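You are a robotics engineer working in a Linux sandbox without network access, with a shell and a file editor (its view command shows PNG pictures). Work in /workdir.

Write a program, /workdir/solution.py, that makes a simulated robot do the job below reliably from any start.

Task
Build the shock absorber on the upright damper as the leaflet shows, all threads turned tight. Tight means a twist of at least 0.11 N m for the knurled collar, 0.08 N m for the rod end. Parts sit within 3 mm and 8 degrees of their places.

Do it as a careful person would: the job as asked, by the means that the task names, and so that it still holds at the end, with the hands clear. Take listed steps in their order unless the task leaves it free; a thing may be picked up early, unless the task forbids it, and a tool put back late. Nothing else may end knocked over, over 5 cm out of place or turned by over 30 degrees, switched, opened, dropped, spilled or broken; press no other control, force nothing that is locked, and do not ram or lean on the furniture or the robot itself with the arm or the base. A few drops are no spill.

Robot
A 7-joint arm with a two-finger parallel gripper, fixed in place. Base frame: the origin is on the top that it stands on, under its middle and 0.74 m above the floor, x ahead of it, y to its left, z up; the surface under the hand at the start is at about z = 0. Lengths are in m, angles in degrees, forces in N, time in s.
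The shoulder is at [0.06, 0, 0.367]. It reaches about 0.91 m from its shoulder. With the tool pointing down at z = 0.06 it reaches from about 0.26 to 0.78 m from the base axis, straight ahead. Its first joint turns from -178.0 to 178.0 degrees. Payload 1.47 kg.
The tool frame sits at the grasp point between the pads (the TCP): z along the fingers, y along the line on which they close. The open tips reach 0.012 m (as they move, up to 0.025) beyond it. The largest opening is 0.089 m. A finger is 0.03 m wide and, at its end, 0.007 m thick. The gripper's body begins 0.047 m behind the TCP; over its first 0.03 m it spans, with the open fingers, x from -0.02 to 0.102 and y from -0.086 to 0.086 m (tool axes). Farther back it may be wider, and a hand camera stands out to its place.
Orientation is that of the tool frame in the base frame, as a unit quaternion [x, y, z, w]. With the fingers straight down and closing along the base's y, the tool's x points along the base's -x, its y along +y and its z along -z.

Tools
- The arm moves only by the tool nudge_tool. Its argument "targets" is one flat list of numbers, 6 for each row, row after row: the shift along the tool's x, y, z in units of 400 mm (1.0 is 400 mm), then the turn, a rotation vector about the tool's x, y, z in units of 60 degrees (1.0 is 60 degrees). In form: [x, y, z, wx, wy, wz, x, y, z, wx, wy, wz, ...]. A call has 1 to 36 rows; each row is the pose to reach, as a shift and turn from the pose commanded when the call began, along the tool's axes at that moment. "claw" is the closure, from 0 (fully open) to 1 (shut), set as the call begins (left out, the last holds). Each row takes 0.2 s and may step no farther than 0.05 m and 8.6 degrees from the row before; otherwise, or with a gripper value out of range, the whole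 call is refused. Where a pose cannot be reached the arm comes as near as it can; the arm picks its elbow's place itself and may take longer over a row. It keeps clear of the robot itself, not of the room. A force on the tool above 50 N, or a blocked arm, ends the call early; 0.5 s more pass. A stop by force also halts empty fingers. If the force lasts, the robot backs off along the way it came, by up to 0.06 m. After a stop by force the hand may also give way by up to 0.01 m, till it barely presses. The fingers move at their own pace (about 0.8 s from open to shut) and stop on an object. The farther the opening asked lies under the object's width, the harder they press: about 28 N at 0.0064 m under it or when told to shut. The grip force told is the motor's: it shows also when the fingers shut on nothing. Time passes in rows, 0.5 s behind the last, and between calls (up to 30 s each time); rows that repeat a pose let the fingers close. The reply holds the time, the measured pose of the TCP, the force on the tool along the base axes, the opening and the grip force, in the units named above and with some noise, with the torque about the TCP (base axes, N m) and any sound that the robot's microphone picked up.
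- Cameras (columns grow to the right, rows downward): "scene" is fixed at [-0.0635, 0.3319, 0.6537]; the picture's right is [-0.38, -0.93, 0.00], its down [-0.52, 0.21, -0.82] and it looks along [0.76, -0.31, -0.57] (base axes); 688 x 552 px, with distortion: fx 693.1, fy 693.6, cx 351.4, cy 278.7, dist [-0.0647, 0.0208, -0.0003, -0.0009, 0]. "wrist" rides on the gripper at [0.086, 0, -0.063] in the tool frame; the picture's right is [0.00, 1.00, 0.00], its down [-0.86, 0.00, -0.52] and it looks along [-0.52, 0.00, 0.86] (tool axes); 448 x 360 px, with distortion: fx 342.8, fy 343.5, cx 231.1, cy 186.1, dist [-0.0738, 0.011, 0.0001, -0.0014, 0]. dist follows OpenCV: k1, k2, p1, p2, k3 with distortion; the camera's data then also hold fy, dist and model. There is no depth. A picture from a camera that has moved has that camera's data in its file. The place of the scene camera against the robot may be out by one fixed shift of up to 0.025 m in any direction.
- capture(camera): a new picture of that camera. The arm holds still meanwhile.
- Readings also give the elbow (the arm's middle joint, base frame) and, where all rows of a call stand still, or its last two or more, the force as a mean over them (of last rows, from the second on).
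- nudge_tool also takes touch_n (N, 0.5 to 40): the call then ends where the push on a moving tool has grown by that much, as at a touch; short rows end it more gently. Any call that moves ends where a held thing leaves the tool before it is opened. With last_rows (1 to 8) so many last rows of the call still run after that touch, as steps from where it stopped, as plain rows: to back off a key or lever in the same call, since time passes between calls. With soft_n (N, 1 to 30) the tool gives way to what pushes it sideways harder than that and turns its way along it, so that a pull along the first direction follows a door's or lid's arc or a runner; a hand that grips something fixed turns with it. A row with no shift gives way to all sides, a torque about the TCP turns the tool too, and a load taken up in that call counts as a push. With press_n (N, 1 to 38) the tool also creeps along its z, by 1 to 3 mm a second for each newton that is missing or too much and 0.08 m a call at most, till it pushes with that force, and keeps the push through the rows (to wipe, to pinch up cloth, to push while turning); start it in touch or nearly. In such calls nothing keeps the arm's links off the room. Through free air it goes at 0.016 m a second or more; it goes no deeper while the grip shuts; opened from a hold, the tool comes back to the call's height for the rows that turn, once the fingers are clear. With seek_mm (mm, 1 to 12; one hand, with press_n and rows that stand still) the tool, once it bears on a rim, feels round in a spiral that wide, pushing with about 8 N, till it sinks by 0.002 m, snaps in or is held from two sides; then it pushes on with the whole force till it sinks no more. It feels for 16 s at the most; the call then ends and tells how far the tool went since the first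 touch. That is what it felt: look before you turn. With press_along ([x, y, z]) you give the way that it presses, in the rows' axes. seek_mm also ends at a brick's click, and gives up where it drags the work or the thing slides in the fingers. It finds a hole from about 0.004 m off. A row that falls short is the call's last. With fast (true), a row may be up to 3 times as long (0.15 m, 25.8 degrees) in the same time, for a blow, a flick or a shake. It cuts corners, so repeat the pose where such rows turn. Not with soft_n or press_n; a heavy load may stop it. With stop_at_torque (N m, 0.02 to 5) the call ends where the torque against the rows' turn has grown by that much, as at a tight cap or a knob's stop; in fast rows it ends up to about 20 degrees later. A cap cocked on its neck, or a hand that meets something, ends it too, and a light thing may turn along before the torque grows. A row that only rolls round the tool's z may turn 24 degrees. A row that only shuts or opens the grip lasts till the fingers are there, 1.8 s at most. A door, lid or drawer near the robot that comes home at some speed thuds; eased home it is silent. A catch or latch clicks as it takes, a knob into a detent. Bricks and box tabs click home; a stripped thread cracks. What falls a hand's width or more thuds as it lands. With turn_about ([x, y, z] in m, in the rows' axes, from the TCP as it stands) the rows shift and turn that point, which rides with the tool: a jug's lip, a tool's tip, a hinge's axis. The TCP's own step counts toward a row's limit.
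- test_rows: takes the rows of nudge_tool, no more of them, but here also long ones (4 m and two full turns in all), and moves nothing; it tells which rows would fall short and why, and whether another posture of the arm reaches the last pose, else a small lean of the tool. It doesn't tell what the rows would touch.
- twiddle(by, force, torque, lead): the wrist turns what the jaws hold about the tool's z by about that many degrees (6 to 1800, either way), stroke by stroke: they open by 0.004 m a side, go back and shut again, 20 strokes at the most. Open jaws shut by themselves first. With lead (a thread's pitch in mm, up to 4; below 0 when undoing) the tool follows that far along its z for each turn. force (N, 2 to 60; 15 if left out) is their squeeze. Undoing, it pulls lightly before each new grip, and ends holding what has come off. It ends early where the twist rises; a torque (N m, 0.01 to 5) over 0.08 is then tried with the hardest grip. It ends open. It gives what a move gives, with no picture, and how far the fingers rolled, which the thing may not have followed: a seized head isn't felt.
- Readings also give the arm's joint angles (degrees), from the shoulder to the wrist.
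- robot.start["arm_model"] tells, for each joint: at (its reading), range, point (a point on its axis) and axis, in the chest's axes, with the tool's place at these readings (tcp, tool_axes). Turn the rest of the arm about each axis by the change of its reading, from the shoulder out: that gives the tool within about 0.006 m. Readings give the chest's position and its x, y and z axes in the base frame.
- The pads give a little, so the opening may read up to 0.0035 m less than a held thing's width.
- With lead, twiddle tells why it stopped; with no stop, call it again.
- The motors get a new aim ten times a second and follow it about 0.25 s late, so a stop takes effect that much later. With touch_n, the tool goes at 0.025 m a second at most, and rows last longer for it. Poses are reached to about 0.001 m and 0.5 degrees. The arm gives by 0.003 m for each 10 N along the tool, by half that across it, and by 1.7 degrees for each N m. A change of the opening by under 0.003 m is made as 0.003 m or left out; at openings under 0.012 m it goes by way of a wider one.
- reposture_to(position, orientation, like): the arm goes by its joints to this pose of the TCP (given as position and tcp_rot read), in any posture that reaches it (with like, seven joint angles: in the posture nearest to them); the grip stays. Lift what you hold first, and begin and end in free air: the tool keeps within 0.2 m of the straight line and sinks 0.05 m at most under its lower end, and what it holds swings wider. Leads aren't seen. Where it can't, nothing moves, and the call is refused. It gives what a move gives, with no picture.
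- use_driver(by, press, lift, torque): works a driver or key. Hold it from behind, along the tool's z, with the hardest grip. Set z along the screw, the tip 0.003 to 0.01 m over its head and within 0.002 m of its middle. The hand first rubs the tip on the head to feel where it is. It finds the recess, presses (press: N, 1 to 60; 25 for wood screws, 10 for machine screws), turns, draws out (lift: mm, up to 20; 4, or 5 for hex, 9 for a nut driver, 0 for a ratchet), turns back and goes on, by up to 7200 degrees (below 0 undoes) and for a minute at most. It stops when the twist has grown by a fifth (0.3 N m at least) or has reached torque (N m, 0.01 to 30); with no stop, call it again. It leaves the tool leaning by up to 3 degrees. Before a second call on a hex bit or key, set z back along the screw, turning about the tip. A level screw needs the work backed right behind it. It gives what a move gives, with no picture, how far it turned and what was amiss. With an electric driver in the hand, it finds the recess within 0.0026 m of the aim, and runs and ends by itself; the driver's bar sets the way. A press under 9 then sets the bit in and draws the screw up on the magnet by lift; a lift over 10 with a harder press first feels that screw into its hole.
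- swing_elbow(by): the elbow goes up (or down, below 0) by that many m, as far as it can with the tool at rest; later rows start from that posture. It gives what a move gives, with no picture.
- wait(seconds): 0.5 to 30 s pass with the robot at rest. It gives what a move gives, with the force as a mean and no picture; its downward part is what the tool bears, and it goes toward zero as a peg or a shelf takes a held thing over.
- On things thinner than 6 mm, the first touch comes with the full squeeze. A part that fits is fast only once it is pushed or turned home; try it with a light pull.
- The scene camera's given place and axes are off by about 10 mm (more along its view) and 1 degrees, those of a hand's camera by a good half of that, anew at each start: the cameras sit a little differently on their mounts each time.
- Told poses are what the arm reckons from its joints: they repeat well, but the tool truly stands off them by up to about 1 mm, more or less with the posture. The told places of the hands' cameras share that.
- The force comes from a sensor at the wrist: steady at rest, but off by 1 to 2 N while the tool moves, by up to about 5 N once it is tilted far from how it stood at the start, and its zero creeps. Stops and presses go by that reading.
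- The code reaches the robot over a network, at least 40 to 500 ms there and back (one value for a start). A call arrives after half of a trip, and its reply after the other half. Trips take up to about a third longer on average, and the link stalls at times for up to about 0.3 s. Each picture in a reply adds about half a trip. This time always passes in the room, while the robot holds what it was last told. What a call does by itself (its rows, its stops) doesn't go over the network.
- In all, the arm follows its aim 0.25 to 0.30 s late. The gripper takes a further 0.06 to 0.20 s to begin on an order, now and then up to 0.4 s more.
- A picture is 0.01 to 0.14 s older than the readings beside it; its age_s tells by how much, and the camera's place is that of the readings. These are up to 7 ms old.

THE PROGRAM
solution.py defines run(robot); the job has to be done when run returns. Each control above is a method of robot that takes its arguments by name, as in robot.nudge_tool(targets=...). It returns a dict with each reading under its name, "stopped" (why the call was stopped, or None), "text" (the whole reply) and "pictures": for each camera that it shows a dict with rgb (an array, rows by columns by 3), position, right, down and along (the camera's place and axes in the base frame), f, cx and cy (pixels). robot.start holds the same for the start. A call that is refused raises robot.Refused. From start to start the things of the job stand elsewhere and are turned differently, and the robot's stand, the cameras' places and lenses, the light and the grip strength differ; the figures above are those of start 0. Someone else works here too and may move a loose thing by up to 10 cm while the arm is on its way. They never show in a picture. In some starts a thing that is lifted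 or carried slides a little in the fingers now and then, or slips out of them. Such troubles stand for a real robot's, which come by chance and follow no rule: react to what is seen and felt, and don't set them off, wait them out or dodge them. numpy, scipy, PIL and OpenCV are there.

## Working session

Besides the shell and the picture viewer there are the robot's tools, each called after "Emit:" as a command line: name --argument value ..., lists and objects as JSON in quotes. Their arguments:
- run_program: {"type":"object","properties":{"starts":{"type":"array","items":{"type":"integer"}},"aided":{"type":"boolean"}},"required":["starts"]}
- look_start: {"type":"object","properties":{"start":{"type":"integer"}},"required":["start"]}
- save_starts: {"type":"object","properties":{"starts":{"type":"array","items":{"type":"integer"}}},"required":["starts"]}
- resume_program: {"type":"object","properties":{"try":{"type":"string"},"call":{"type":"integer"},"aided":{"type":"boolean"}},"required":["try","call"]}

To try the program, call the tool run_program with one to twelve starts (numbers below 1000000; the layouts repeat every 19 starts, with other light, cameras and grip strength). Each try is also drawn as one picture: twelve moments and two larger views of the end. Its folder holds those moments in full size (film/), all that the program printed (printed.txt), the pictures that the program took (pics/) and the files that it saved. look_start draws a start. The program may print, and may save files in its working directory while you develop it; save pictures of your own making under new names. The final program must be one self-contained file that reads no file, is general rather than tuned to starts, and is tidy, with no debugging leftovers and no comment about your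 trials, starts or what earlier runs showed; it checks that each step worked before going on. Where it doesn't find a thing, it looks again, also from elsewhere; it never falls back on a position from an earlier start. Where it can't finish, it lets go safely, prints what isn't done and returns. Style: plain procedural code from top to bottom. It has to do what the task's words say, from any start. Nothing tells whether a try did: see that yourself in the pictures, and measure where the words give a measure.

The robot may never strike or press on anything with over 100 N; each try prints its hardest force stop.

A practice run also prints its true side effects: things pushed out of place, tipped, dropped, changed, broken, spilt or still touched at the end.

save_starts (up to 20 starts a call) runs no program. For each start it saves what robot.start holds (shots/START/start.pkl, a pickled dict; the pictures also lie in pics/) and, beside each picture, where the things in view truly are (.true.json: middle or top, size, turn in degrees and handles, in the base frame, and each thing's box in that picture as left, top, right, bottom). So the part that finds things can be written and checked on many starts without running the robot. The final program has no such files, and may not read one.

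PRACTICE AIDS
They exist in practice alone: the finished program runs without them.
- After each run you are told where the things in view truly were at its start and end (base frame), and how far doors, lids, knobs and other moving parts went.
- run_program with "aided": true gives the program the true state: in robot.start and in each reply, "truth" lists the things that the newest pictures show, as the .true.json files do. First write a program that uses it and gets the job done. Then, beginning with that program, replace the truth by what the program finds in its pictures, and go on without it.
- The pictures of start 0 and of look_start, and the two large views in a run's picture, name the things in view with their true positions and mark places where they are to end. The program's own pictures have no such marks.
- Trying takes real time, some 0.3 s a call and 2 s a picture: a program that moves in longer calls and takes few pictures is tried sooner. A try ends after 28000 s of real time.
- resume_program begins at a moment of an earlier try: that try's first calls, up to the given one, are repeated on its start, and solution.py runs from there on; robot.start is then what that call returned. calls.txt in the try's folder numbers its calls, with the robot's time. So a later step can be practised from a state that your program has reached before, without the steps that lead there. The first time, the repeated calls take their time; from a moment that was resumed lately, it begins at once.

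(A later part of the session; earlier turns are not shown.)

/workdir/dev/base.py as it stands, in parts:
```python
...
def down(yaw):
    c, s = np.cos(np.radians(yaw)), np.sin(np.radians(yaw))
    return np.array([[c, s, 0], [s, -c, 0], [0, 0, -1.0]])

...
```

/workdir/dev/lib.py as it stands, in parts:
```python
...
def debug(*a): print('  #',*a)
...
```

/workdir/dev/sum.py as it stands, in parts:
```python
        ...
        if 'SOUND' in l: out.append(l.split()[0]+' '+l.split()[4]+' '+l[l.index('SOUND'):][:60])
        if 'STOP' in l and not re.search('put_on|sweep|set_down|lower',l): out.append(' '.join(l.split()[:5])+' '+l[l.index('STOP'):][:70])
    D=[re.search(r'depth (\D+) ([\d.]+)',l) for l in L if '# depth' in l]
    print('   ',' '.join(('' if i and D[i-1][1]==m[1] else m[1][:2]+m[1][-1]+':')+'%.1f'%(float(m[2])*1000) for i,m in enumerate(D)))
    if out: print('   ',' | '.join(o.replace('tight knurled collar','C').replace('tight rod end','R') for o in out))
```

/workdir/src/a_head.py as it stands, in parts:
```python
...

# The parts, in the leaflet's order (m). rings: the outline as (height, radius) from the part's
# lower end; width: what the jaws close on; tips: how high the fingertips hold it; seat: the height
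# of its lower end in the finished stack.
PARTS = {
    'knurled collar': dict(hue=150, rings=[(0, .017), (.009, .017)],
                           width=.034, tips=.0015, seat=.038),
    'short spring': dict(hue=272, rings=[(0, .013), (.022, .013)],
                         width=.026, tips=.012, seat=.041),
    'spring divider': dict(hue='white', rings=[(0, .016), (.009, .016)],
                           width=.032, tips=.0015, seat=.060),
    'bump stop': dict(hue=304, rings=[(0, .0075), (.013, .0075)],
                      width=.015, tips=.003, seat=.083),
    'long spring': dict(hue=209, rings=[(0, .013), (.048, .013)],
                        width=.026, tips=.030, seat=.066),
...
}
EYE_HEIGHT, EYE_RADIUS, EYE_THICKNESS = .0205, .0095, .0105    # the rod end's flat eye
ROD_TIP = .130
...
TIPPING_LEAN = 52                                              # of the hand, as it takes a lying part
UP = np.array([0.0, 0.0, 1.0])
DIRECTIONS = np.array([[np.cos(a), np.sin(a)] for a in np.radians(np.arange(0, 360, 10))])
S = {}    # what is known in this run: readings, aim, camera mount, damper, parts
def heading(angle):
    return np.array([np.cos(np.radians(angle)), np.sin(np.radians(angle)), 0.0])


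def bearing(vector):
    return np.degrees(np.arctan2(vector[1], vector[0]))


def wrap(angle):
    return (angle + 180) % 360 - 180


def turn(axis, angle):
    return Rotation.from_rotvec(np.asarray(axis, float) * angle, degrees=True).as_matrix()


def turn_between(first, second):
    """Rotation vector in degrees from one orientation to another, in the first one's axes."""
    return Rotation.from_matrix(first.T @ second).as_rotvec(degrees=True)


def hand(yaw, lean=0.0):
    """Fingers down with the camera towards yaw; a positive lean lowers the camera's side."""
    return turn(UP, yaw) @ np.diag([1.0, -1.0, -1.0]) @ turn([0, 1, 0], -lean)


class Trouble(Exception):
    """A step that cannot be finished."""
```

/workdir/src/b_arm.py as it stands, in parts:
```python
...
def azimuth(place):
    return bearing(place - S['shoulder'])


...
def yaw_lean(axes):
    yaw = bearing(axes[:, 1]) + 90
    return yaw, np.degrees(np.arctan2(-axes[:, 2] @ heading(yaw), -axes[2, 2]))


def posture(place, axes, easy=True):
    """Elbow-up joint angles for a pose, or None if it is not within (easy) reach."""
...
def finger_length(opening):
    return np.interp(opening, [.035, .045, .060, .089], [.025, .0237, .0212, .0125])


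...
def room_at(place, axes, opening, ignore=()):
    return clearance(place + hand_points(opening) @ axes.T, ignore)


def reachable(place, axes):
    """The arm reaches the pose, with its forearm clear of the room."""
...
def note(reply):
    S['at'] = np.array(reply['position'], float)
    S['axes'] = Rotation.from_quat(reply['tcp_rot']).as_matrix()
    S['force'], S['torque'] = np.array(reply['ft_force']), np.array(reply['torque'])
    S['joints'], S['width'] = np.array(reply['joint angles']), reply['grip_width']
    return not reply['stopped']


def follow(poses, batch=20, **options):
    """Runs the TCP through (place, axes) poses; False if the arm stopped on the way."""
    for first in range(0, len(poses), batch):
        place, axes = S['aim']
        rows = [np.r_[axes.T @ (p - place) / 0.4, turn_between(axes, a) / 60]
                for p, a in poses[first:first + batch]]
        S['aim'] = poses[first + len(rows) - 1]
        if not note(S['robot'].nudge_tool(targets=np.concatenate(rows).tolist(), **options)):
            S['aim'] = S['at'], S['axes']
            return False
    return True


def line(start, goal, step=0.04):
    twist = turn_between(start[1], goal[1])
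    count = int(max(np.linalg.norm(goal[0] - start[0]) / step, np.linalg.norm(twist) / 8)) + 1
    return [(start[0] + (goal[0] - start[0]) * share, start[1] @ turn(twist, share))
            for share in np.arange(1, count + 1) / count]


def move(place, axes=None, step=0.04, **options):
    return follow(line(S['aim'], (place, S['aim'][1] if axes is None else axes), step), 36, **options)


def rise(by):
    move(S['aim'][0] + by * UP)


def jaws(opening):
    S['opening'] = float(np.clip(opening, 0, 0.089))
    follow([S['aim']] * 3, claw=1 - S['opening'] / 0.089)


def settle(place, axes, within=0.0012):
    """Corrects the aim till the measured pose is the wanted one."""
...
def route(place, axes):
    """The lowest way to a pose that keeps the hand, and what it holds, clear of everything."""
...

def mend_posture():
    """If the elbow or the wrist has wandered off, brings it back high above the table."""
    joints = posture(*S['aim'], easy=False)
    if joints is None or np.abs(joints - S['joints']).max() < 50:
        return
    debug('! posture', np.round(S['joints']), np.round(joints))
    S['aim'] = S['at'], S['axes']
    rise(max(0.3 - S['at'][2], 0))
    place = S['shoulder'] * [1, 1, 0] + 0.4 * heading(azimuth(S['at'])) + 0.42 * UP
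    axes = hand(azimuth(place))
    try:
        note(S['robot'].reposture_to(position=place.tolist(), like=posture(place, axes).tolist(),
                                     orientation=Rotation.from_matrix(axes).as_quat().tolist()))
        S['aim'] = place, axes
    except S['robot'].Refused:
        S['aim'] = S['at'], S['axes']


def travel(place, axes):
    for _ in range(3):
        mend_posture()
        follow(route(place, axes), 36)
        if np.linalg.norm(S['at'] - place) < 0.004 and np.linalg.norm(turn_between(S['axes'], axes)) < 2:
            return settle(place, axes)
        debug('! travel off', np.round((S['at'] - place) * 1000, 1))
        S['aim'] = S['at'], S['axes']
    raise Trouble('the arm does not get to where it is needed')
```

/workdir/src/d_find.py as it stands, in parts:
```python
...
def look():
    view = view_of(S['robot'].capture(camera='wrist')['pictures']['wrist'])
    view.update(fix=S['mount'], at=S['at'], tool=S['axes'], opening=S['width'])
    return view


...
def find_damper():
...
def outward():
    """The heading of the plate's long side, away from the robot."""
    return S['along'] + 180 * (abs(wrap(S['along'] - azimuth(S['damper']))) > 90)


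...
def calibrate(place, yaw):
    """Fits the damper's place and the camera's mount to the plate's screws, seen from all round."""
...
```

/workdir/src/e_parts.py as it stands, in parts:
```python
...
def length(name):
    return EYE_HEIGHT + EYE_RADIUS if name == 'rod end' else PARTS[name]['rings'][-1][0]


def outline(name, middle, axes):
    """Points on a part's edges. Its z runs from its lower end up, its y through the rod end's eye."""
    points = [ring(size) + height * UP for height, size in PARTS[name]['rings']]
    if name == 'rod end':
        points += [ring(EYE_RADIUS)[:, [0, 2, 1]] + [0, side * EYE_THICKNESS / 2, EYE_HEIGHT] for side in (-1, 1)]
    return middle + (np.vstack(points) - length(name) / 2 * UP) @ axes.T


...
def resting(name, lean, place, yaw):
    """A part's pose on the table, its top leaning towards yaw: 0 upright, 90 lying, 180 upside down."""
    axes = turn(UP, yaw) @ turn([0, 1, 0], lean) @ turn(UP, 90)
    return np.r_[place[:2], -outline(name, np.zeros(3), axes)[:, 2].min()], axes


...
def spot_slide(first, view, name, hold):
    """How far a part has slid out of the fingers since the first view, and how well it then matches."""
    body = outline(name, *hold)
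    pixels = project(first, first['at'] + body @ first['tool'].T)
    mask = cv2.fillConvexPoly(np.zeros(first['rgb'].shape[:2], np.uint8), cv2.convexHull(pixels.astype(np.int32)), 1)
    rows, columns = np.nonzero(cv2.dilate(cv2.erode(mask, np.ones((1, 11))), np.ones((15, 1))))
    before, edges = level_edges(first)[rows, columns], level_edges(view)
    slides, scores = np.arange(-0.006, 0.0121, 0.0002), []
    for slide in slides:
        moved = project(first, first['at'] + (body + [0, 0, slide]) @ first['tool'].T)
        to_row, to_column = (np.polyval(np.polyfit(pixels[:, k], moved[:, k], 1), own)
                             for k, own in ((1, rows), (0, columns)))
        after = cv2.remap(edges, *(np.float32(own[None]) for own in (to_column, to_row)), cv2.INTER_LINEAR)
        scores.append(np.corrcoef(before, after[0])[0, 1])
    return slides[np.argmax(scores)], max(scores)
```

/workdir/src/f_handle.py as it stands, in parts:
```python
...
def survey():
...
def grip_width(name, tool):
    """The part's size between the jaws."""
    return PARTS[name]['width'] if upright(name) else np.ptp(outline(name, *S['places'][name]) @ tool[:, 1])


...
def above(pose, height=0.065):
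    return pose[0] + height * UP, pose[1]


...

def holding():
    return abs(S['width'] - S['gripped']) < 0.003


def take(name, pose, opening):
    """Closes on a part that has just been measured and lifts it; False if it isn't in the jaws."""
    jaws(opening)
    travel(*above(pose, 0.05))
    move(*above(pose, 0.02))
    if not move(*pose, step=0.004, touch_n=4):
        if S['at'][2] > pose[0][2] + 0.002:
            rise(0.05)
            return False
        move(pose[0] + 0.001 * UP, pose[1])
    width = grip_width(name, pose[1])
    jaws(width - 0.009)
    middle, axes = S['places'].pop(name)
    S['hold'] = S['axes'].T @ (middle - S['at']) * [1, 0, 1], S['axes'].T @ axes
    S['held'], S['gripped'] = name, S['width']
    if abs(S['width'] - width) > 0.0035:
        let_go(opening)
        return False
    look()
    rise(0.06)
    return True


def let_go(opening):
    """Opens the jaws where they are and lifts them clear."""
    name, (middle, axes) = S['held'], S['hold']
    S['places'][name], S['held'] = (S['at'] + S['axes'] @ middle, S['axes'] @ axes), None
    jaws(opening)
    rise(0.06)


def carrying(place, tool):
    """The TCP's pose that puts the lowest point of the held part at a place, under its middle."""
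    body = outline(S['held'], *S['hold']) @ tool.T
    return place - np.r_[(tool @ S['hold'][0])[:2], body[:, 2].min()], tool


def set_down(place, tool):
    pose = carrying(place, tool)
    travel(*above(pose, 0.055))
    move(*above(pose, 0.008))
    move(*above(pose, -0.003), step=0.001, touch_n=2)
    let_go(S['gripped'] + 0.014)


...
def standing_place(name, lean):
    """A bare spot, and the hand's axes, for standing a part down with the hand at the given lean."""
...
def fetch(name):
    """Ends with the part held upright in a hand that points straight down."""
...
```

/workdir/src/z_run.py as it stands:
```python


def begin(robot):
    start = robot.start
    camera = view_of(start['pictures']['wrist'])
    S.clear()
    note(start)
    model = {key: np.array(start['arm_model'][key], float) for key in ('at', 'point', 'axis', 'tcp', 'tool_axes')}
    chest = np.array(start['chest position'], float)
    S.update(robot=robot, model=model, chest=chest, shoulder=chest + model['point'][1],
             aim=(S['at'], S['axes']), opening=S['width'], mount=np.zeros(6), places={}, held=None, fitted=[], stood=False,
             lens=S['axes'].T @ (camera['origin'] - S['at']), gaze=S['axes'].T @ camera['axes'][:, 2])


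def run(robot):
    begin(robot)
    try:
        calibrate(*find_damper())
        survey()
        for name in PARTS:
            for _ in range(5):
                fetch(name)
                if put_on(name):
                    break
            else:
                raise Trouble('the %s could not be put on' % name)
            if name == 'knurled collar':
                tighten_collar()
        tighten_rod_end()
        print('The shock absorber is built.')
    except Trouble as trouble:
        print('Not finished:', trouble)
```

```bash
cd /workdir
python - <<'E'
p='src/a_head.py'
s=open(p).read()
a=s.index("# The parts, in"); b=s.index("EYE_HEIGHT, EYE_RADIUS")
s=s[:a]+'''# The parts, in the leaflet's order (m). rings: the outline as (height, radius) from the part's
# lower end; width: what the jaws close on; tips: how high the fingertips hold it; seat: the height
# of its lower end on the damper; gap: the opening with which the fingertips press on its top.
PARTS = {
    'knurled collar': dict(hue=150, rings=[(0, .017), (.009, .017)], width=.034, tips=.0015, seat=.038),
    'short spring': dict(hue=272, rings=[(0, .013), (.022, .013)], width=.026, tips=.012, seat=.041, gap=.022),
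    'spring divider': dict(hue='white', rings=[(0, .016), (.009, .016)], width=.032, tips=.0015, seat=.060, gap=.024),
    'bump stop': dict(hue=304, rings=[(0, .0075), (.013, .0075)], width=.015, tips=.003, seat=.081, gap=.009),
    'long spring': dict(hue=209, rings=[(0, .013), (.048, .013)], width=.026, tips=.030, seat=.066, gap=.014),
    'spring cup': dict(hue=5, rings=[(0, .010), (.004, .015), (.012, .015)], width=.030, tips=.003, seat=.110, gap=.014),
    'rod end': dict(hue='black', rings=[(0, .006), (.008, .006)], width=.0105, tips=.013, seat=.128),
}
'''+s[b:]
s+='''

class Slipped(Exception):
    """The held part has left the fingers."""
'''
open(p,'w').write(s)

p='src/b_arm.py'
s=open(p).read()
a=s.index("def follow("); b=s.index("def line(")
s=s[:a]+'''def follow(poses, batch=36, **options):
    """Runs the TCP through (place, axes) poses; False if the arm stopped or fell short on the way."""
    for first in range(0, len(poses), batch):
        place, axes = S['aim']
        rows = [np.r_[axes.T @ (p - place) / 0.4, turn_between(axes, a) / 60]
                for p, a in poses[first:first + batch]]
        S['aim'] = poses[first + len(rows) - 1]
        arrived = note(S['robot'].nudge_tool(targets=np.concatenate(rows).tolist(), **options))
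        arrived = arrived and np.linalg.norm(S['at'] - S['aim'][0]) < 0.007
        if not arrived:
            S['aim'] = S['at'], S['axes']
        if S['held'] and abs(S['width'] - S['gripped']) > 0.004:
            raise Slipped()
        if not arrived:
            return False
    return True


'''+s[b:]
s=s.replace("step), 36, **options)","step), **options)")
a=s.index("def mend_posture(")
s=s[:a]+'''def mend_posture():
    """Brings a wound-up arm back to its usual posture, high above the table and away from the leaflet."""
    debug('! posture', np.round(S['joints']))
    rise(max(0.3 - S['at'][2], 0))
    place = S['shoulder'] * [1, 1, 0] + 0.45 * heading(azimuth(S['damper'])) + 0.4 * UP
    place, axes = place + 0.08 * heading(S['leaflet'][1] + 90), hand(azimuth(place))
    move(place)
    try:
        note(S['robot'].reposture_to(position=place.tolist(), like=posture(place, axes, easy=False).tolist(),
                                     orientation=Rotation.from_matrix(axes).as_quat().tolist()))
    except S['robot'].Refused:
        pass
    S['aim'] = S['at'], S['axes']


def travel(place, axes):
    for attempt in range(4):
        if 'leaflet' in S and (attempt == 2 or S['joints'][5] < -35):
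            mend_posture()
        follow(route(place, axes))
        if np.linalg.norm(S['at'] - place) < 0.004 and np.linalg.norm(turn_between(S['axes'], axes)) < 2:
            return settle(place, axes)
        debug('! travel off', np.round((S['at'] - place) * 1000, 1))
        S['aim'] = S['at'], S['axes']
    raise Trouble('the arm does not get to where it is needed')
'''
open(p,'w').write(s)

p='src/f_handle.py'
s=open(p).read()
a=s.index("def holding("); b=s.index("def carrying(")
s=s[:a]+'''def take(name, pose, opening):
    """Closes on a part that has just been measured and lifts it; False if it isn't in the jaws."""
    jaws(opening)
    travel(*above(pose, 0.05))
    move(*above(pose, 0.02))
    if not move(*pose, step=0.004, touch_n=4):
        if S['at'][2] > pose[0][2] + 0.002:
            rise(0.05)
            return False
        move(pose[0] + 0.001 * UP, pose[1])
    width = grip_width(name, pose[1])
    jaws(width - 0.009)
    if abs(S['width'] - width) > 0.0035:
        jaws(opening)
        rise(0.06)
        return False
    middle, axes = S['places'].pop(name)
    S['hold'] = S['axes'].T @ (middle - S['at']) * [1, 0, 1], S['axes'].T @ axes
    S['held'], S['gripped'] = name, S['width']
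    S['grasp'] = look(), S['hold']
    rise(0.06)
    return True


def check_hold():
    """Looks at the held part and notes how far it has slid along the fingers since it was taken."""
    first, (middle, axes) = S['grasp']
    slide = spot_slide(first, look(), S['held'], (middle, axes))
    S['hold'] = middle + [0, 0, slide], axes
    if abs(slide) > 0.0008: debug('! slide', S['held'], round(slide * 1000, 1))
    return slide


def let_go():
    """Opens the jaws, and notes the part as standing on the table under them."""
    name, (middle, axes) = S['held'], S['hold']
    middle, top = S['at'] + S['axes'] @ middle, S['axes'] @ axes
    if top[2, 2] > 0.7:
        S['places'][name] = resting(name, 0, middle, bearing(top[:, 0]) - 90)
    else:
        S['places'][name] = resting(name, 90, middle, bearing(top[:, 2]))
    S['held'] = None
    jaws(S['gripped'] + 0.014)


'''+s[b:]
s=s.replace('''    move(*above(pose, 0.008))
    move(*above(pose, -0.003), step=0.001, touch_n=2)
    let_go(S['gripped'] + 0.014)
''','''    move(*above(pose, 0.015))
    move(*above(pose, -0.008), step=0.0015, touch_n=2)
    let_go()
    rise(0.06)
''')
open(p,'w').write(s)

p='src/e_parts.py'
s=open(p).read()
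s=s.replace("since the first view, and how well it then matches.","since the first view.").replace("return slides[np.argmax(scores)], max(scores)","return slides[np.argmax(scores)]")
s=s.replace("np.arange(-0.006, 0.0121, 0.0002)","np.arange(-0.008, 0.0101, 0.0002)")
open(p,'w').write(s)
E
cat > src/g_build.py <<'E'


# ---------------------------------------------------------------- building

def held_height():
    """The height of the held part's lowest point."""
    return (S['at'] + outline(S['held'], *S['hold']) @ S['axes'].T)[:, 2].min()


def touch_down(spot, tool, lowest):
    """Lowers the hand at a spot till it touches something; False if it gets all the way down."""
    return not move(np.r_[spot[:2], lowest], tool, step=0.004, touch_n=3)


def lower(name, place, tool):
    """Feeds the held part down the rod by touch; True once it is seated or the hand can go no lower."""
    seat, idle = PARTS[name]['seat'], S['force']
    lowest = max(place[2] - held_height() + seat - 0.005, ROD_TIP - 0.041)
    spot, probes, tip = place, [-0.0025, 0.0025, 0, -0.0045, 0.0045], -1
    if name == 'rod end':    # it sinks only 2 mm, so its rim first feels how high the rod's tip is
        move(place + 0.0045 * tool[:, 1])
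        touch_down(S['aim'][0], tool, lowest)
        tip = S['at'][2]
        debug('depth', name, round(held_height(), 4))
        rise(0.005)
        move(np.r_[place[:2], S['aim'][0][2]])
    for _ in range(16):
        touched = touch_down(spot, tool, lowest)
        touch = S['at']
        debug('depth', name, round(held_height(), 4), np.round(tool.T @ (touch - place) * 1000, 1)[:2], touched)
        if name == 'rod end':
            tip = max(tip, touch[2])
            if not touched or touch[2] < tip - 0.0014:
                return touched and touch[2] > tip - 0.0035
        else:
            if touched and seat + 0.002 < held_height() < seat + 0.007:
                check_hold()
            if touch[2] < lowest + 0.001 or held_height() < seat + 0.002:
                return held_height() < ROD_TIP - 0.01
        follow([(touch - 0.0025 * UP, tool)] * 3)
        push = (S['force'] - idle) * [1, 1, 0]
        debug('push', np.round(tool.T @ (S['force'] - idle), 1), round(held_height(), 4))
        if held_height() > ROD_TIP - 0.0008 and np.linalg.norm(push) < 1.5:
            if not probes:
                return False
            rise(0.006)
            spot = place + probes.pop(0) * tool[:, 0]
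            move(np.r_[spot[:2], S['aim'][0][2]])
        else:
            spot = touch + push * (0.00015 + 0.0005 / max(np.linalg.norm(push), 1))
            move(np.r_[spot[:2], S['at'][2] + 0.0005])
    return False


def catch_thread():
    """Turns the rod end a little on the rod, and tries with a light pull whether the thread has caught."""
    place, tool = S['at'], S['aim'][1]
    idle, turned = S['force'][2], turn(UP, -CATCH) @ tool
    for _ in range(3):
        move(place - 0.001 * UP, tool)
        move(place - 0.001 * UP, turned)
        follow([(place + 0.002 * UP, turned)] * 3)
        caught = S['force'][2] < idle - 2.5
        debug('catch', S['force'][2] - idle)
        move(place, turned)
        if caught:
            return True
    move(place, tool)
    return False


def put_on(name):
    """Puts the held part over the rod and lets it go there, or else sets it down again and gives False."""
    tool = hand(outward())
    over = S['damper'] + (ROD_TIP + 0.014) * UP
    travel(*carrying(over, tool))
    if abs(check_hold()) < 0.0045:
        top = carrying(over, tool)
        settle(*top, within=0.0007)
        if lower(name, *top) and (name != 'rod end' or catch_thread()):
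            S['held'] = None
            if name != 'rod end':
                jaws(S['gripped'] + 0.014)
            return True
        move(np.r_[S['aim'][0][:2], top[0][2] + 0.01])
    debug('! again', name)
    set_down(*standing_place(name, 0))
    return False


def press_home(name):
    """Presses on a part's top with the fingertips; False if the part is not on the damper."""
    tool, top = hand(outward()), PARTS[name]['seat'] + length(name) + finger_length(0)
    move(np.r_[S['damper'][:2], max(top + 0.014, S['at'][2] + length(name) - PARTS[name]['tips'] + 0.004)], tool)
    jaws(PARTS[name]['gap'])
    for force in (4, 10, 16):
        move(S['damper'] + (top - 0.003) * UP, tool, step=0.003, touch_n=force)
        debug('! top', name[:2] + name[-1], round((S['at'][2] - top) * 1000, 1))
        excess = S['at'][2] - top
        rise(0.003)
        if excess < 0.002:
            break
    move(S['damper'] + 0.19 * UP)
    if excess > 0.002:
        raise Trouble('the %s does not go down to its seat' % name)
    return excess > -0.0022


def twist():
    """The torque with which the damper resists a clockwise turn."""
    return S['torque'][2] + np.cross(S['at'] - S['damper'], S['force'])[2]


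def screw(name, pose_at, yaw, span, lead, travel_down, tight, enough):
    """Turns a part clockwise, in strokes between the yaws of span, till enough(twist, yaw) holds.

    Gives the last yaw once the twist that ends with the grip was at least tight, or None."""
    sunk, width = 0.0, PARTS[name]['width']

    def sweep(by, step, **options):
        feed, count = lead / 360 * (S['opening'] < width), int(abs(by) / step) + 1
        return follow([pose_at(yaw + share * by, min(sunk - share * by * feed, travel_down))
                       for share in np.arange(1, count + 1) / count], **options)

    idle = twist()
    while sunk < travel_down + 1.5 * lead:
        jaws(width - 0.009)
        if abs(S['width'] - width) > 0.0035:
            break
        creep = 0
        while yaw > span[1] - (20 if creep else -0.5) and not (creep and enough(twist() - idle, yaw)):
            by = -2 if creep else span[1] - yaw
            if not sweep(by, 4.5, **({} if creep else dict(stop_at_torque=0.65 * tight))):
                by, creep = wrap(yaw_lean(S['axes'])[0] - yaw - by / 2) + by / 2, 4
            yaw, sunk = yaw + by, sunk - by * lead / 360
            creep = max(creep - 1, int(twist() - idle > 0.65 * tight))
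            debug('twist', round(twist() - idle, 3), 'turned', round(sunk / lead * 360), 'yaw', round(yaw - outward()))
        held, done = twist(), creep and enough(twist() - idle, yaw)
        jaws(width + (0.024 if name == 'rod end' else 0.012))
        if done and held - twist() >= tight:
            debug('tight', name, held - twist(), sunk / lead * 360, yaw - outward())
            return yaw
        if not done:
            sweep(span[0] - yaw, 20 if name == 'rod end' else 8)
            yaw = span[0]
        idle = twist()
        sunk += 0.02 * lead * bool(done)
    return None


def tighten_collar():
    """Turns the collar with the hand leaning clear of the rod; False if the collar is not there."""
    name, lean, pad = 'knurled collar', 22, np.array([-0.005, 0, 0.016])
    middle = S['damper'] + (PARTS[name]['seat'] + length(name) / 2) * UP

    def pose_at(yaw, sunk):
        return middle - sunk * UP - hand(yaw, lean) @ pad, hand(yaw, lean)

    for towards in S['leaflet'][1] + 90 + np.array([-45, -30, -60, -15, 0, -75, 30, 45, 60]):
        poses = [pose_at(towards + side, 0.006) for side in (-80, -60, -30, 0, 30, 60)]
        if all(room_at(*pose, 0.046, ['damper']) > 0.004 and reachable(*pose) for pose in poses):
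            break
    else:
        raise Trouble('there is no room to turn the collar')
    jaws(0.05)
    move(S['damper'] + 0.19 * UP)
    start = pose_at(towards + 60, 0)
    travel(*above(start, 0.12))
    move(*above(start, 0.04))
    move(*start, step=0.004, touch_n=5)
    jaws(PARTS[name]['width'] - 0.009)
    there = abs(S['width'] - PARTS[name]['width']) < 0.0035
    jaws(0.046)
    if there and screw(name, pose_at, towards + 60, (towards + 60, towards - 60), 0.0015, 0.006, 0.15,
                       lambda torque, yaw: torque > 0.22) is None:
        raise Trouble('the collar does not come tight')
    rise(0.14)
    return there


def tighten_rod_end():
    start, wanted = S['aim'][0], outward()
    yaw = screw('rod end', lambda yaw, sunk: (start - sunk * UP, hand(yaw)), wanted - CATCH,
                (wanted + 90, wanted - 90), 0.0008, 0.0048, 0.105,
                lambda torque, yaw: torque > 0.2 or torque > 0.125 and -30 < yaw - wanted < -3)
    if yaw is None:
        raise Trouble('the rod end does not come tight')
    rise(0.07)
    if abs(yaw - wanted) > 8:
        print('The rod end is tight, but its eye is turned by %.0f degrees.' % (yaw - wanted))


def fit(name):
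    """Fetches a part and fits it; begins again when it slips out or does not go on."""
    for _ in range(8):
        try:
            fetch(name)
            if not put_on(name):
                continue
        except Slipped:
            debug('! slipped', name, np.round(S['at'] * 1000))
            let_go()
            rise(max(0.17 - S['at'][2], 0.02))
            S['robot'].wait(seconds=2)
            if name == 'rod end' or np.linalg.norm((S['at'] - S['damper'])[:2]) > 0.02:
                continue
        if name == 'rod end':
            return tighten_rod_end()
        if tighten_collar() if name == 'knurled collar' else press_home(name):
            S['places'].pop(name, None)
            return
    raise Trouble('the %s could not be put on' % name)
E
python - <<'E'
p='/workdir/src/z_run.py'
s=open(p).read()
a=s.index('def run(')
s=s[:a]+'''def withdraw():
    """Puts down what is still held and lifts the hand clear."""
    try:
        if S['held']:
            rise(max(ROD_TIP + 0.02 - held_height(), 0))
            set_down(*standing_place(S['held'], yaw_lean(S['axes'])[1]))
    except (Trouble, Slipped, S['robot'].Refused):
        pass
    S['held'] = None
    jaws(S['width'] + 0.014)
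    rise(max(0.22 - S['at'][2], 0))


def run(robot):
    begin(robot)
    try:
        calibrate(*find_damper())
        survey()
        for name in PARTS:
            fit(name)
            S['fitted'].append(name)
        print('The shock absorber is built.')
    except (Trouble, robot.Refused) as trouble:
        withdraw()
        print('Stopped, because %s. Not done: %s.' % (trouble, ', '.join(list(PARTS)[len(S['fitted']):])))
'''
open(p,'w').write(s)
p='/workdir/src/a_head.py'
s=open(p).read()
s=s.replace("UP = np.array","CATCH = 17                                                     # the turn after which a thread has caught\nUP = np.array")
open(p,'w').write(s)
p='/workdir/dev/sum.py'
s=open(p).read()
s=s.replace("put_on|sweep|set_down|lower","put_on|sweep|set_down|lower|press_home").replace("o.replace(","o.replace('! top ','').replace(",1)
open(p,'w').write(s)
E
sed -i 's/    if abs(slide) > 0.0008: debug(/    debug(*/; s/debug(\*'"'"'! slide'"'"', S\[.held.\], round(slide \* 1000, 1))/debug("! slide" if abs(slide) > 0.0008 else "slide", S["held"], round(slide * 1000, 1))/' src/f_handle.py; grep -n 'slide"' src/f_handle.py; sh dev/build.sh
```

```text
156:    debug("! slide" if abs(slide) > 0.0008 else "slide", S["held"], round(slide * 1000, 1))
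```

Emit:
run_program --starts '[5,6,12,13,14,15]' --aided true

```text
start 5: the program ran to its end; ended at 739 s after 388 calls; force stops 0; side effects: none; picture: runs/030_start5/film.png
truly, at the start (base frame, m): short spring middle [0.514, -0.245, 0.011], turned 143.0 degrees; spring divider middle [0.279, -0.193, 0.005], turned -124.0 degrees; bump stop middle [0.458, -0.415, 0.007], turned -55.0 degrees; long spring middle [0.451, -0.347, 0.024], turned -39.0 degrees; spring cup middle [0.497, -0.522, 0.006], turned 110.0 degrees; knurled collar middle [0.589, -0.356, 0.005], turned -142.0 degrees; rod end middle [0.464, -0.09, 0.006], turned 122.0 degrees; leaflet middle [0.227, -0.402, 0.133], turned 135.0 degrees
truly, at the end (base frame, m): short spring middle [0.385, -0.273, 0.052], turned 120.0 degrees; spring divider middle [0.386, -0.273, 0.065], turned -107.0 degrees; bump stop middle [0.385, -0.273, 0.088], turned -55.0 degrees; long spring middle [0.386, -0.272, 0.09], turned -42.0 degrees; spring cup middle [0.385, -0.273, 0.116], turned 118.0 degrees; knurled collar middle [0.385, -0.272, 0.037], turned -149.0 degrees; rod end middle [0.385, -0.272, 0.138], turned 135.0 degrees; leaflet middle [0.227, -0.402, 0.133], turned 135.0 degrees
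The shock absorber is built.

start 6: the program ran to its end; ended at 799 s after 398 calls; force stops 0; side effects: none; picture: runs/030_start6/film.png
truly, at the start (base frame, m): short spring middle [0.262, 0.502, 0.011], turned -75.0 degrees; spring divider middle [0.159, 0.201, 0.005], turned 81.0 degrees; bump stop middle [0.438, 0.362, 0.007], turned -123.0 degrees; long spring middle [0.328, 0.453, 0.024], turned -171.0 degrees; spring cup middle [0.432, 0.538, 0.006], turned 42.0 degrees; knurled collar middle [0.186, 0.4, 0.005], turned 27.0 degrees; rod end middle [0.252, 0.267, 0.006], turned -104.0 degrees; leaflet middle [0.499, 0.216, 0.133], turned -137.0 degrees
truly, at the end (base frame, m): short spring middle [0.343, 0.315, 0.052], turned -90.0 degrees; spring divider middle [0.343, 0.315, 0.065], turned 114.0 degrees; bump stop middle [0.343, 0.315, 0.088], turned -121.0 degrees; long spring middle [0.343, 0.315, 0.09], turned 174.0 degrees; spring cup middle [0.343, 0.315, 0.116], turned 30.0 degrees; knurled collar middle [0.343, 0.315, 0.037], turned 1.0 degrees; rod end middle [0.343, 0.315, 0.138], turned 46.0 degrees; leaflet middle [0.499, 0.216, 0.133], turned -137.0 degrees
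The shock absorber is built.

start 12: the program ran to its end; ended at 523 s after 281 calls; force stops 0; side effects: none; picture: runs/030_start12/film.png
truly, at the start (base frame, m): short spring middle [-0.004, -0.36, 0.011], turned -154.0 degrees; spring divider middle [0.128, -0.369, 0.005], turned -87.0 degrees; bump stop middle [0.101, -0.473, 0.007], turned 108.0 degrees; long spring middle [0.168, -0.449, 0.024], turned -106.0 degrees; spring cup middle [0.023, -0.659, 0.006], turned -130.0 degrees; knurled collar middle [0.036, -0.56, 0.005], turned -129.0 degrees; rod end middle [-0.005, -0.212, 0.006], turned -82.0 degrees
truly, at the end (base frame, m): rod end middle [0.056, -0.149, 0.006], turned -60.0 degrees
Stopped, because the rod end was not found within reach. Not done: rod end.

start 13: the program ran to its end; ended at 10 s after 8 calls; force stops 0; side effects: none; picture: runs/030_start13/film.png
truly, at the start (base frame, m): short spring middle [0.509, 0.407, 0.011], turned 145.0 degrees; spring divider middle [0.316, 0.334, 0.005], turned 127.0 degrees; bump stop middle [0.418, 0.385, 0.007], turned -103.0 degrees; long spring middle [0.224, 0.336, 0.024], turned 6.0 degrees; spring cup middle [0.481, 0.454, 0.006], turned -133.0 degrees; knurled collar middle [0.277, 0.261, 0.005], turned -116.0 degrees; rod end middle [0.345, 0.421, 0.006], turned -107.0 degrees; leaflet middle [0.508, 0.121, 0.133], turned -135.0 degrees
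truly, at the end (base frame, m): short spring middle [0.509, 0.407, 0.011], turned 145.0 degrees; spring divider middle [0.316, 0.334, 0.005], turned 127.0 degrees; bump stop middle [0.418, 0.385, 0.007], turned -103.0 degrees; long spring middle [0.224, 0.336, 0.024], turned 6.0 degrees; spring cup middle [0.481, 0.454, 0.006], turned -133.0 degrees; knurled collar middle [0.277, 0.261, 0.005], turned -116.0 degrees; rod end middle [0.345, 0.421, 0.006], turned -107.0 degrees; leaflet middle [0.508, 0.121, 0.133], turned -135.0 degrees
Stopped, because the arm does not get to where it is needed. Not done: knurled collar, short spring, spring divider, bump stop, long spring, spring cup, rod end.

start 14: the program ran to its end; ended at 922 s after 383 calls; force stops 0; side effects: none; picture: runs/030_start14/film.png
truly, at the start (base frame, m): short spring middle [0.364, -0.353, 0.011], turned 107.0 degrees; spring divider middle [0.214, -0.226, 0.005], turned -49.0 degrees; bump stop middle [0.294, -0.168, 0.007], turned -19.0 degrees; long spring middle [0.376, -0.241, 0.024], turned 147.0 degrees; spring cup middle [0.298, -0.329, 0.006], turned 96.0 degrees; knurled collar middle [0.337, -0.117, 0.005], turned 22.0 degrees; rod end middle [0.479, -0.254, 0.006], turned -147.0 degrees; leaflet middle [0.176, -0.41, 0.133], turned 134.0 degrees
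truly, at the end (base frame, m): short spring middle [0.315, -0.272, 0.052], turned 121.0 degrees; spring divider middle [0.315, -0.272, 0.065], turned -36.0 degrees; bump stop middle [0.315, -0.272, 0.088], turned -25.0 degrees; long spring middle [0.315, -0.272, 0.09], turned 109.0 degrees; spring cup middle [0.315, -0.272, 0.116], turned 87.0 degrees; knurled collar middle [0.315, -0.272, 0.037], turned -3.0 degrees; rod end middle [0.315, -0.272, 0.138], turned 135.0 degrees; leaflet middle [0.176, -0.41, 0.133], turned 134.0 degrees
The shock absorber is built.

start 15: the program ran to its end; ended at 874 s after 394 calls; force stops 0; side effects: none; picture: runs/030_start15/film.png
truly, at the start (base frame, m): short spring middle [0.611, -0.468, 0.011], turned 16.0 degrees; spring divider middle [0.356, -0.254, 0.005], turned 118.0 degrees; bump stop middle [0.391, -0.181, 0.007], turned -51.0 degrees; long spring middle [0.382, -0.445, 0.024], turned -30.0 degrees; spring cup middle [0.467, -0.256, 0.006], turned -143.0 degrees; knurled collar middle [0.239, -0.247, 0.005], turned 54.0 degrees; rod end middle [0.163, -0.196, 0.006], turned -58.0 degrees
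truly, at the end (base frame, m): short spring middle [0.314, -0.343, 0.052], turned 9.0 degrees; spring divider middle [0.315, -0.343, 0.065], turned 123.0 degrees; bump stop middle [0.315, -0.343, 0.088], turned -67.0 degrees; long spring middle [0.314, -0.343, 0.09], turned -21.0 degrees; spring cup middle [0.315, -0.343, 0.116], turned -149.0 degrees; knurled collar middle [0.315, -0.343, 0.037], turned 88.0 degrees; rod end middle [0.315, -0.343, 0.138], turned -50.0 degrees; leaflet middle [0.144, -0.48, 0.133], turned 138.0 degrees
The shock absorber is built.
```

```bash
cd /workdir; ls; wc -l src/*.py; python dev/sum.py runs/030_*
```

```text
__pycache__
dev
pics
runs
shots
solution.py
src
start0
w
   65 src/a_head.py
  230 src/b_arm.py
  116 src/c_cam.py
  130 src/d_find.py
  179 src/e_parts.py
  255 src/f_handle.py
  212 src/g_build.py
   39 src/z_run.py
 1226 total
== 030_start5 c388 t739 The shock absorber is built.
    knr:74.8 71.5 65.4 64.3 63.4 shg:51.1 spr:61.2 bup:81.1 log:65.7 spp:128.9 110.3 rod:130.3 130.3 130.8 128.8
    C 0.392 1455.628 89.371 | shg 0.1 | SLIDE@022 [-1.3  0.4  1.2] tilt 0 | spr 0.1 | bup 0.1 | log -0.2 | spp 0.5 | SLIDE@038 [0.4 0.4 2.1] tilt 0 | ! slide rod end 1.4 | R 0.318 2145.984 -2.984
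== 030_start6 c398 t799 The shock absorber is built.
    knr:62.9 shg:52.1 spr:62.2 bup:80.8 log:65.6 spp:110.0 rod:130.3 128.1
    C 0.352 1452.000 -28.5 | c131 t288 nud 2 move<rise<take<fetch STOP stopped in row 2: the held thing left the tool; the commanded pos | ! slipped short spring [260. 502.  97.] | shg 0.5 | spr 0.4 | bup 0.3 | log 0.4 | spp 0.4 | R 0.439 2146.120 -3.120
== 030_start12 c281 t523 Stopped, because the rod end was not found within reach. Not done: rod end.
    knr:63.2 shg:52.2 spr:70.5 62.1 bup:81.2 log:66.1 spp:109.8
    C 0.192 1444.064 -19.064 | shg 0.5 | spr 0.4 | bup 0.2 | log 0.3 | spp 0.3
== 030_start13 c8 t10 Stopped, because the arm does not get to where it is needed. Not done: knurled collar, short spring, spring divider, bump stop, long spring, spring cu
    
    ! travel off [-34.5 -29.4  33.4] | ! travel off [-34.7 -29.5  33.8] | ! travel off [-34.8 -29.6  33.8] | ! travel off [-34.7 -29.6  33.9]
== 030_start14 c383 t922 The shock absorber is built.
    knr:72.7 63.1 shg:51.9 spr:70.2 68.6 66.0 62.6 62.3 bup:81.1 log:73.3 65.6 spp:110.0 rod:129.9 127.8
    C 0.264 1457.795 86.259 | shg 0.2 | SLIDE@023 [-0.4  0.2  0.3] tilt 11 | ! slide spring divider 2.0 | SLIDE@024 [-0.1  0.7  0.7] tilt 8 | ! slide spring divider 1.2 | spr 0.5 | bup 0.2 | log 0.3 | spp 0.4 | R 0.229 2145.044 -2.044
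== 030_start15 c394 t874 The shock absorber is built.
    knr:63.6 shg:52.7 spr:62.2 bup:116.2 81.1 log:65.6 spp:110.0 rod:129.9 127.8
    C 0.252 1468.114 84.828 | shg 0.2 | spr 0.5 | bup 0.0 | log 0.2 | spp 0.2 | R 0.130 2148.993 -5.993
```

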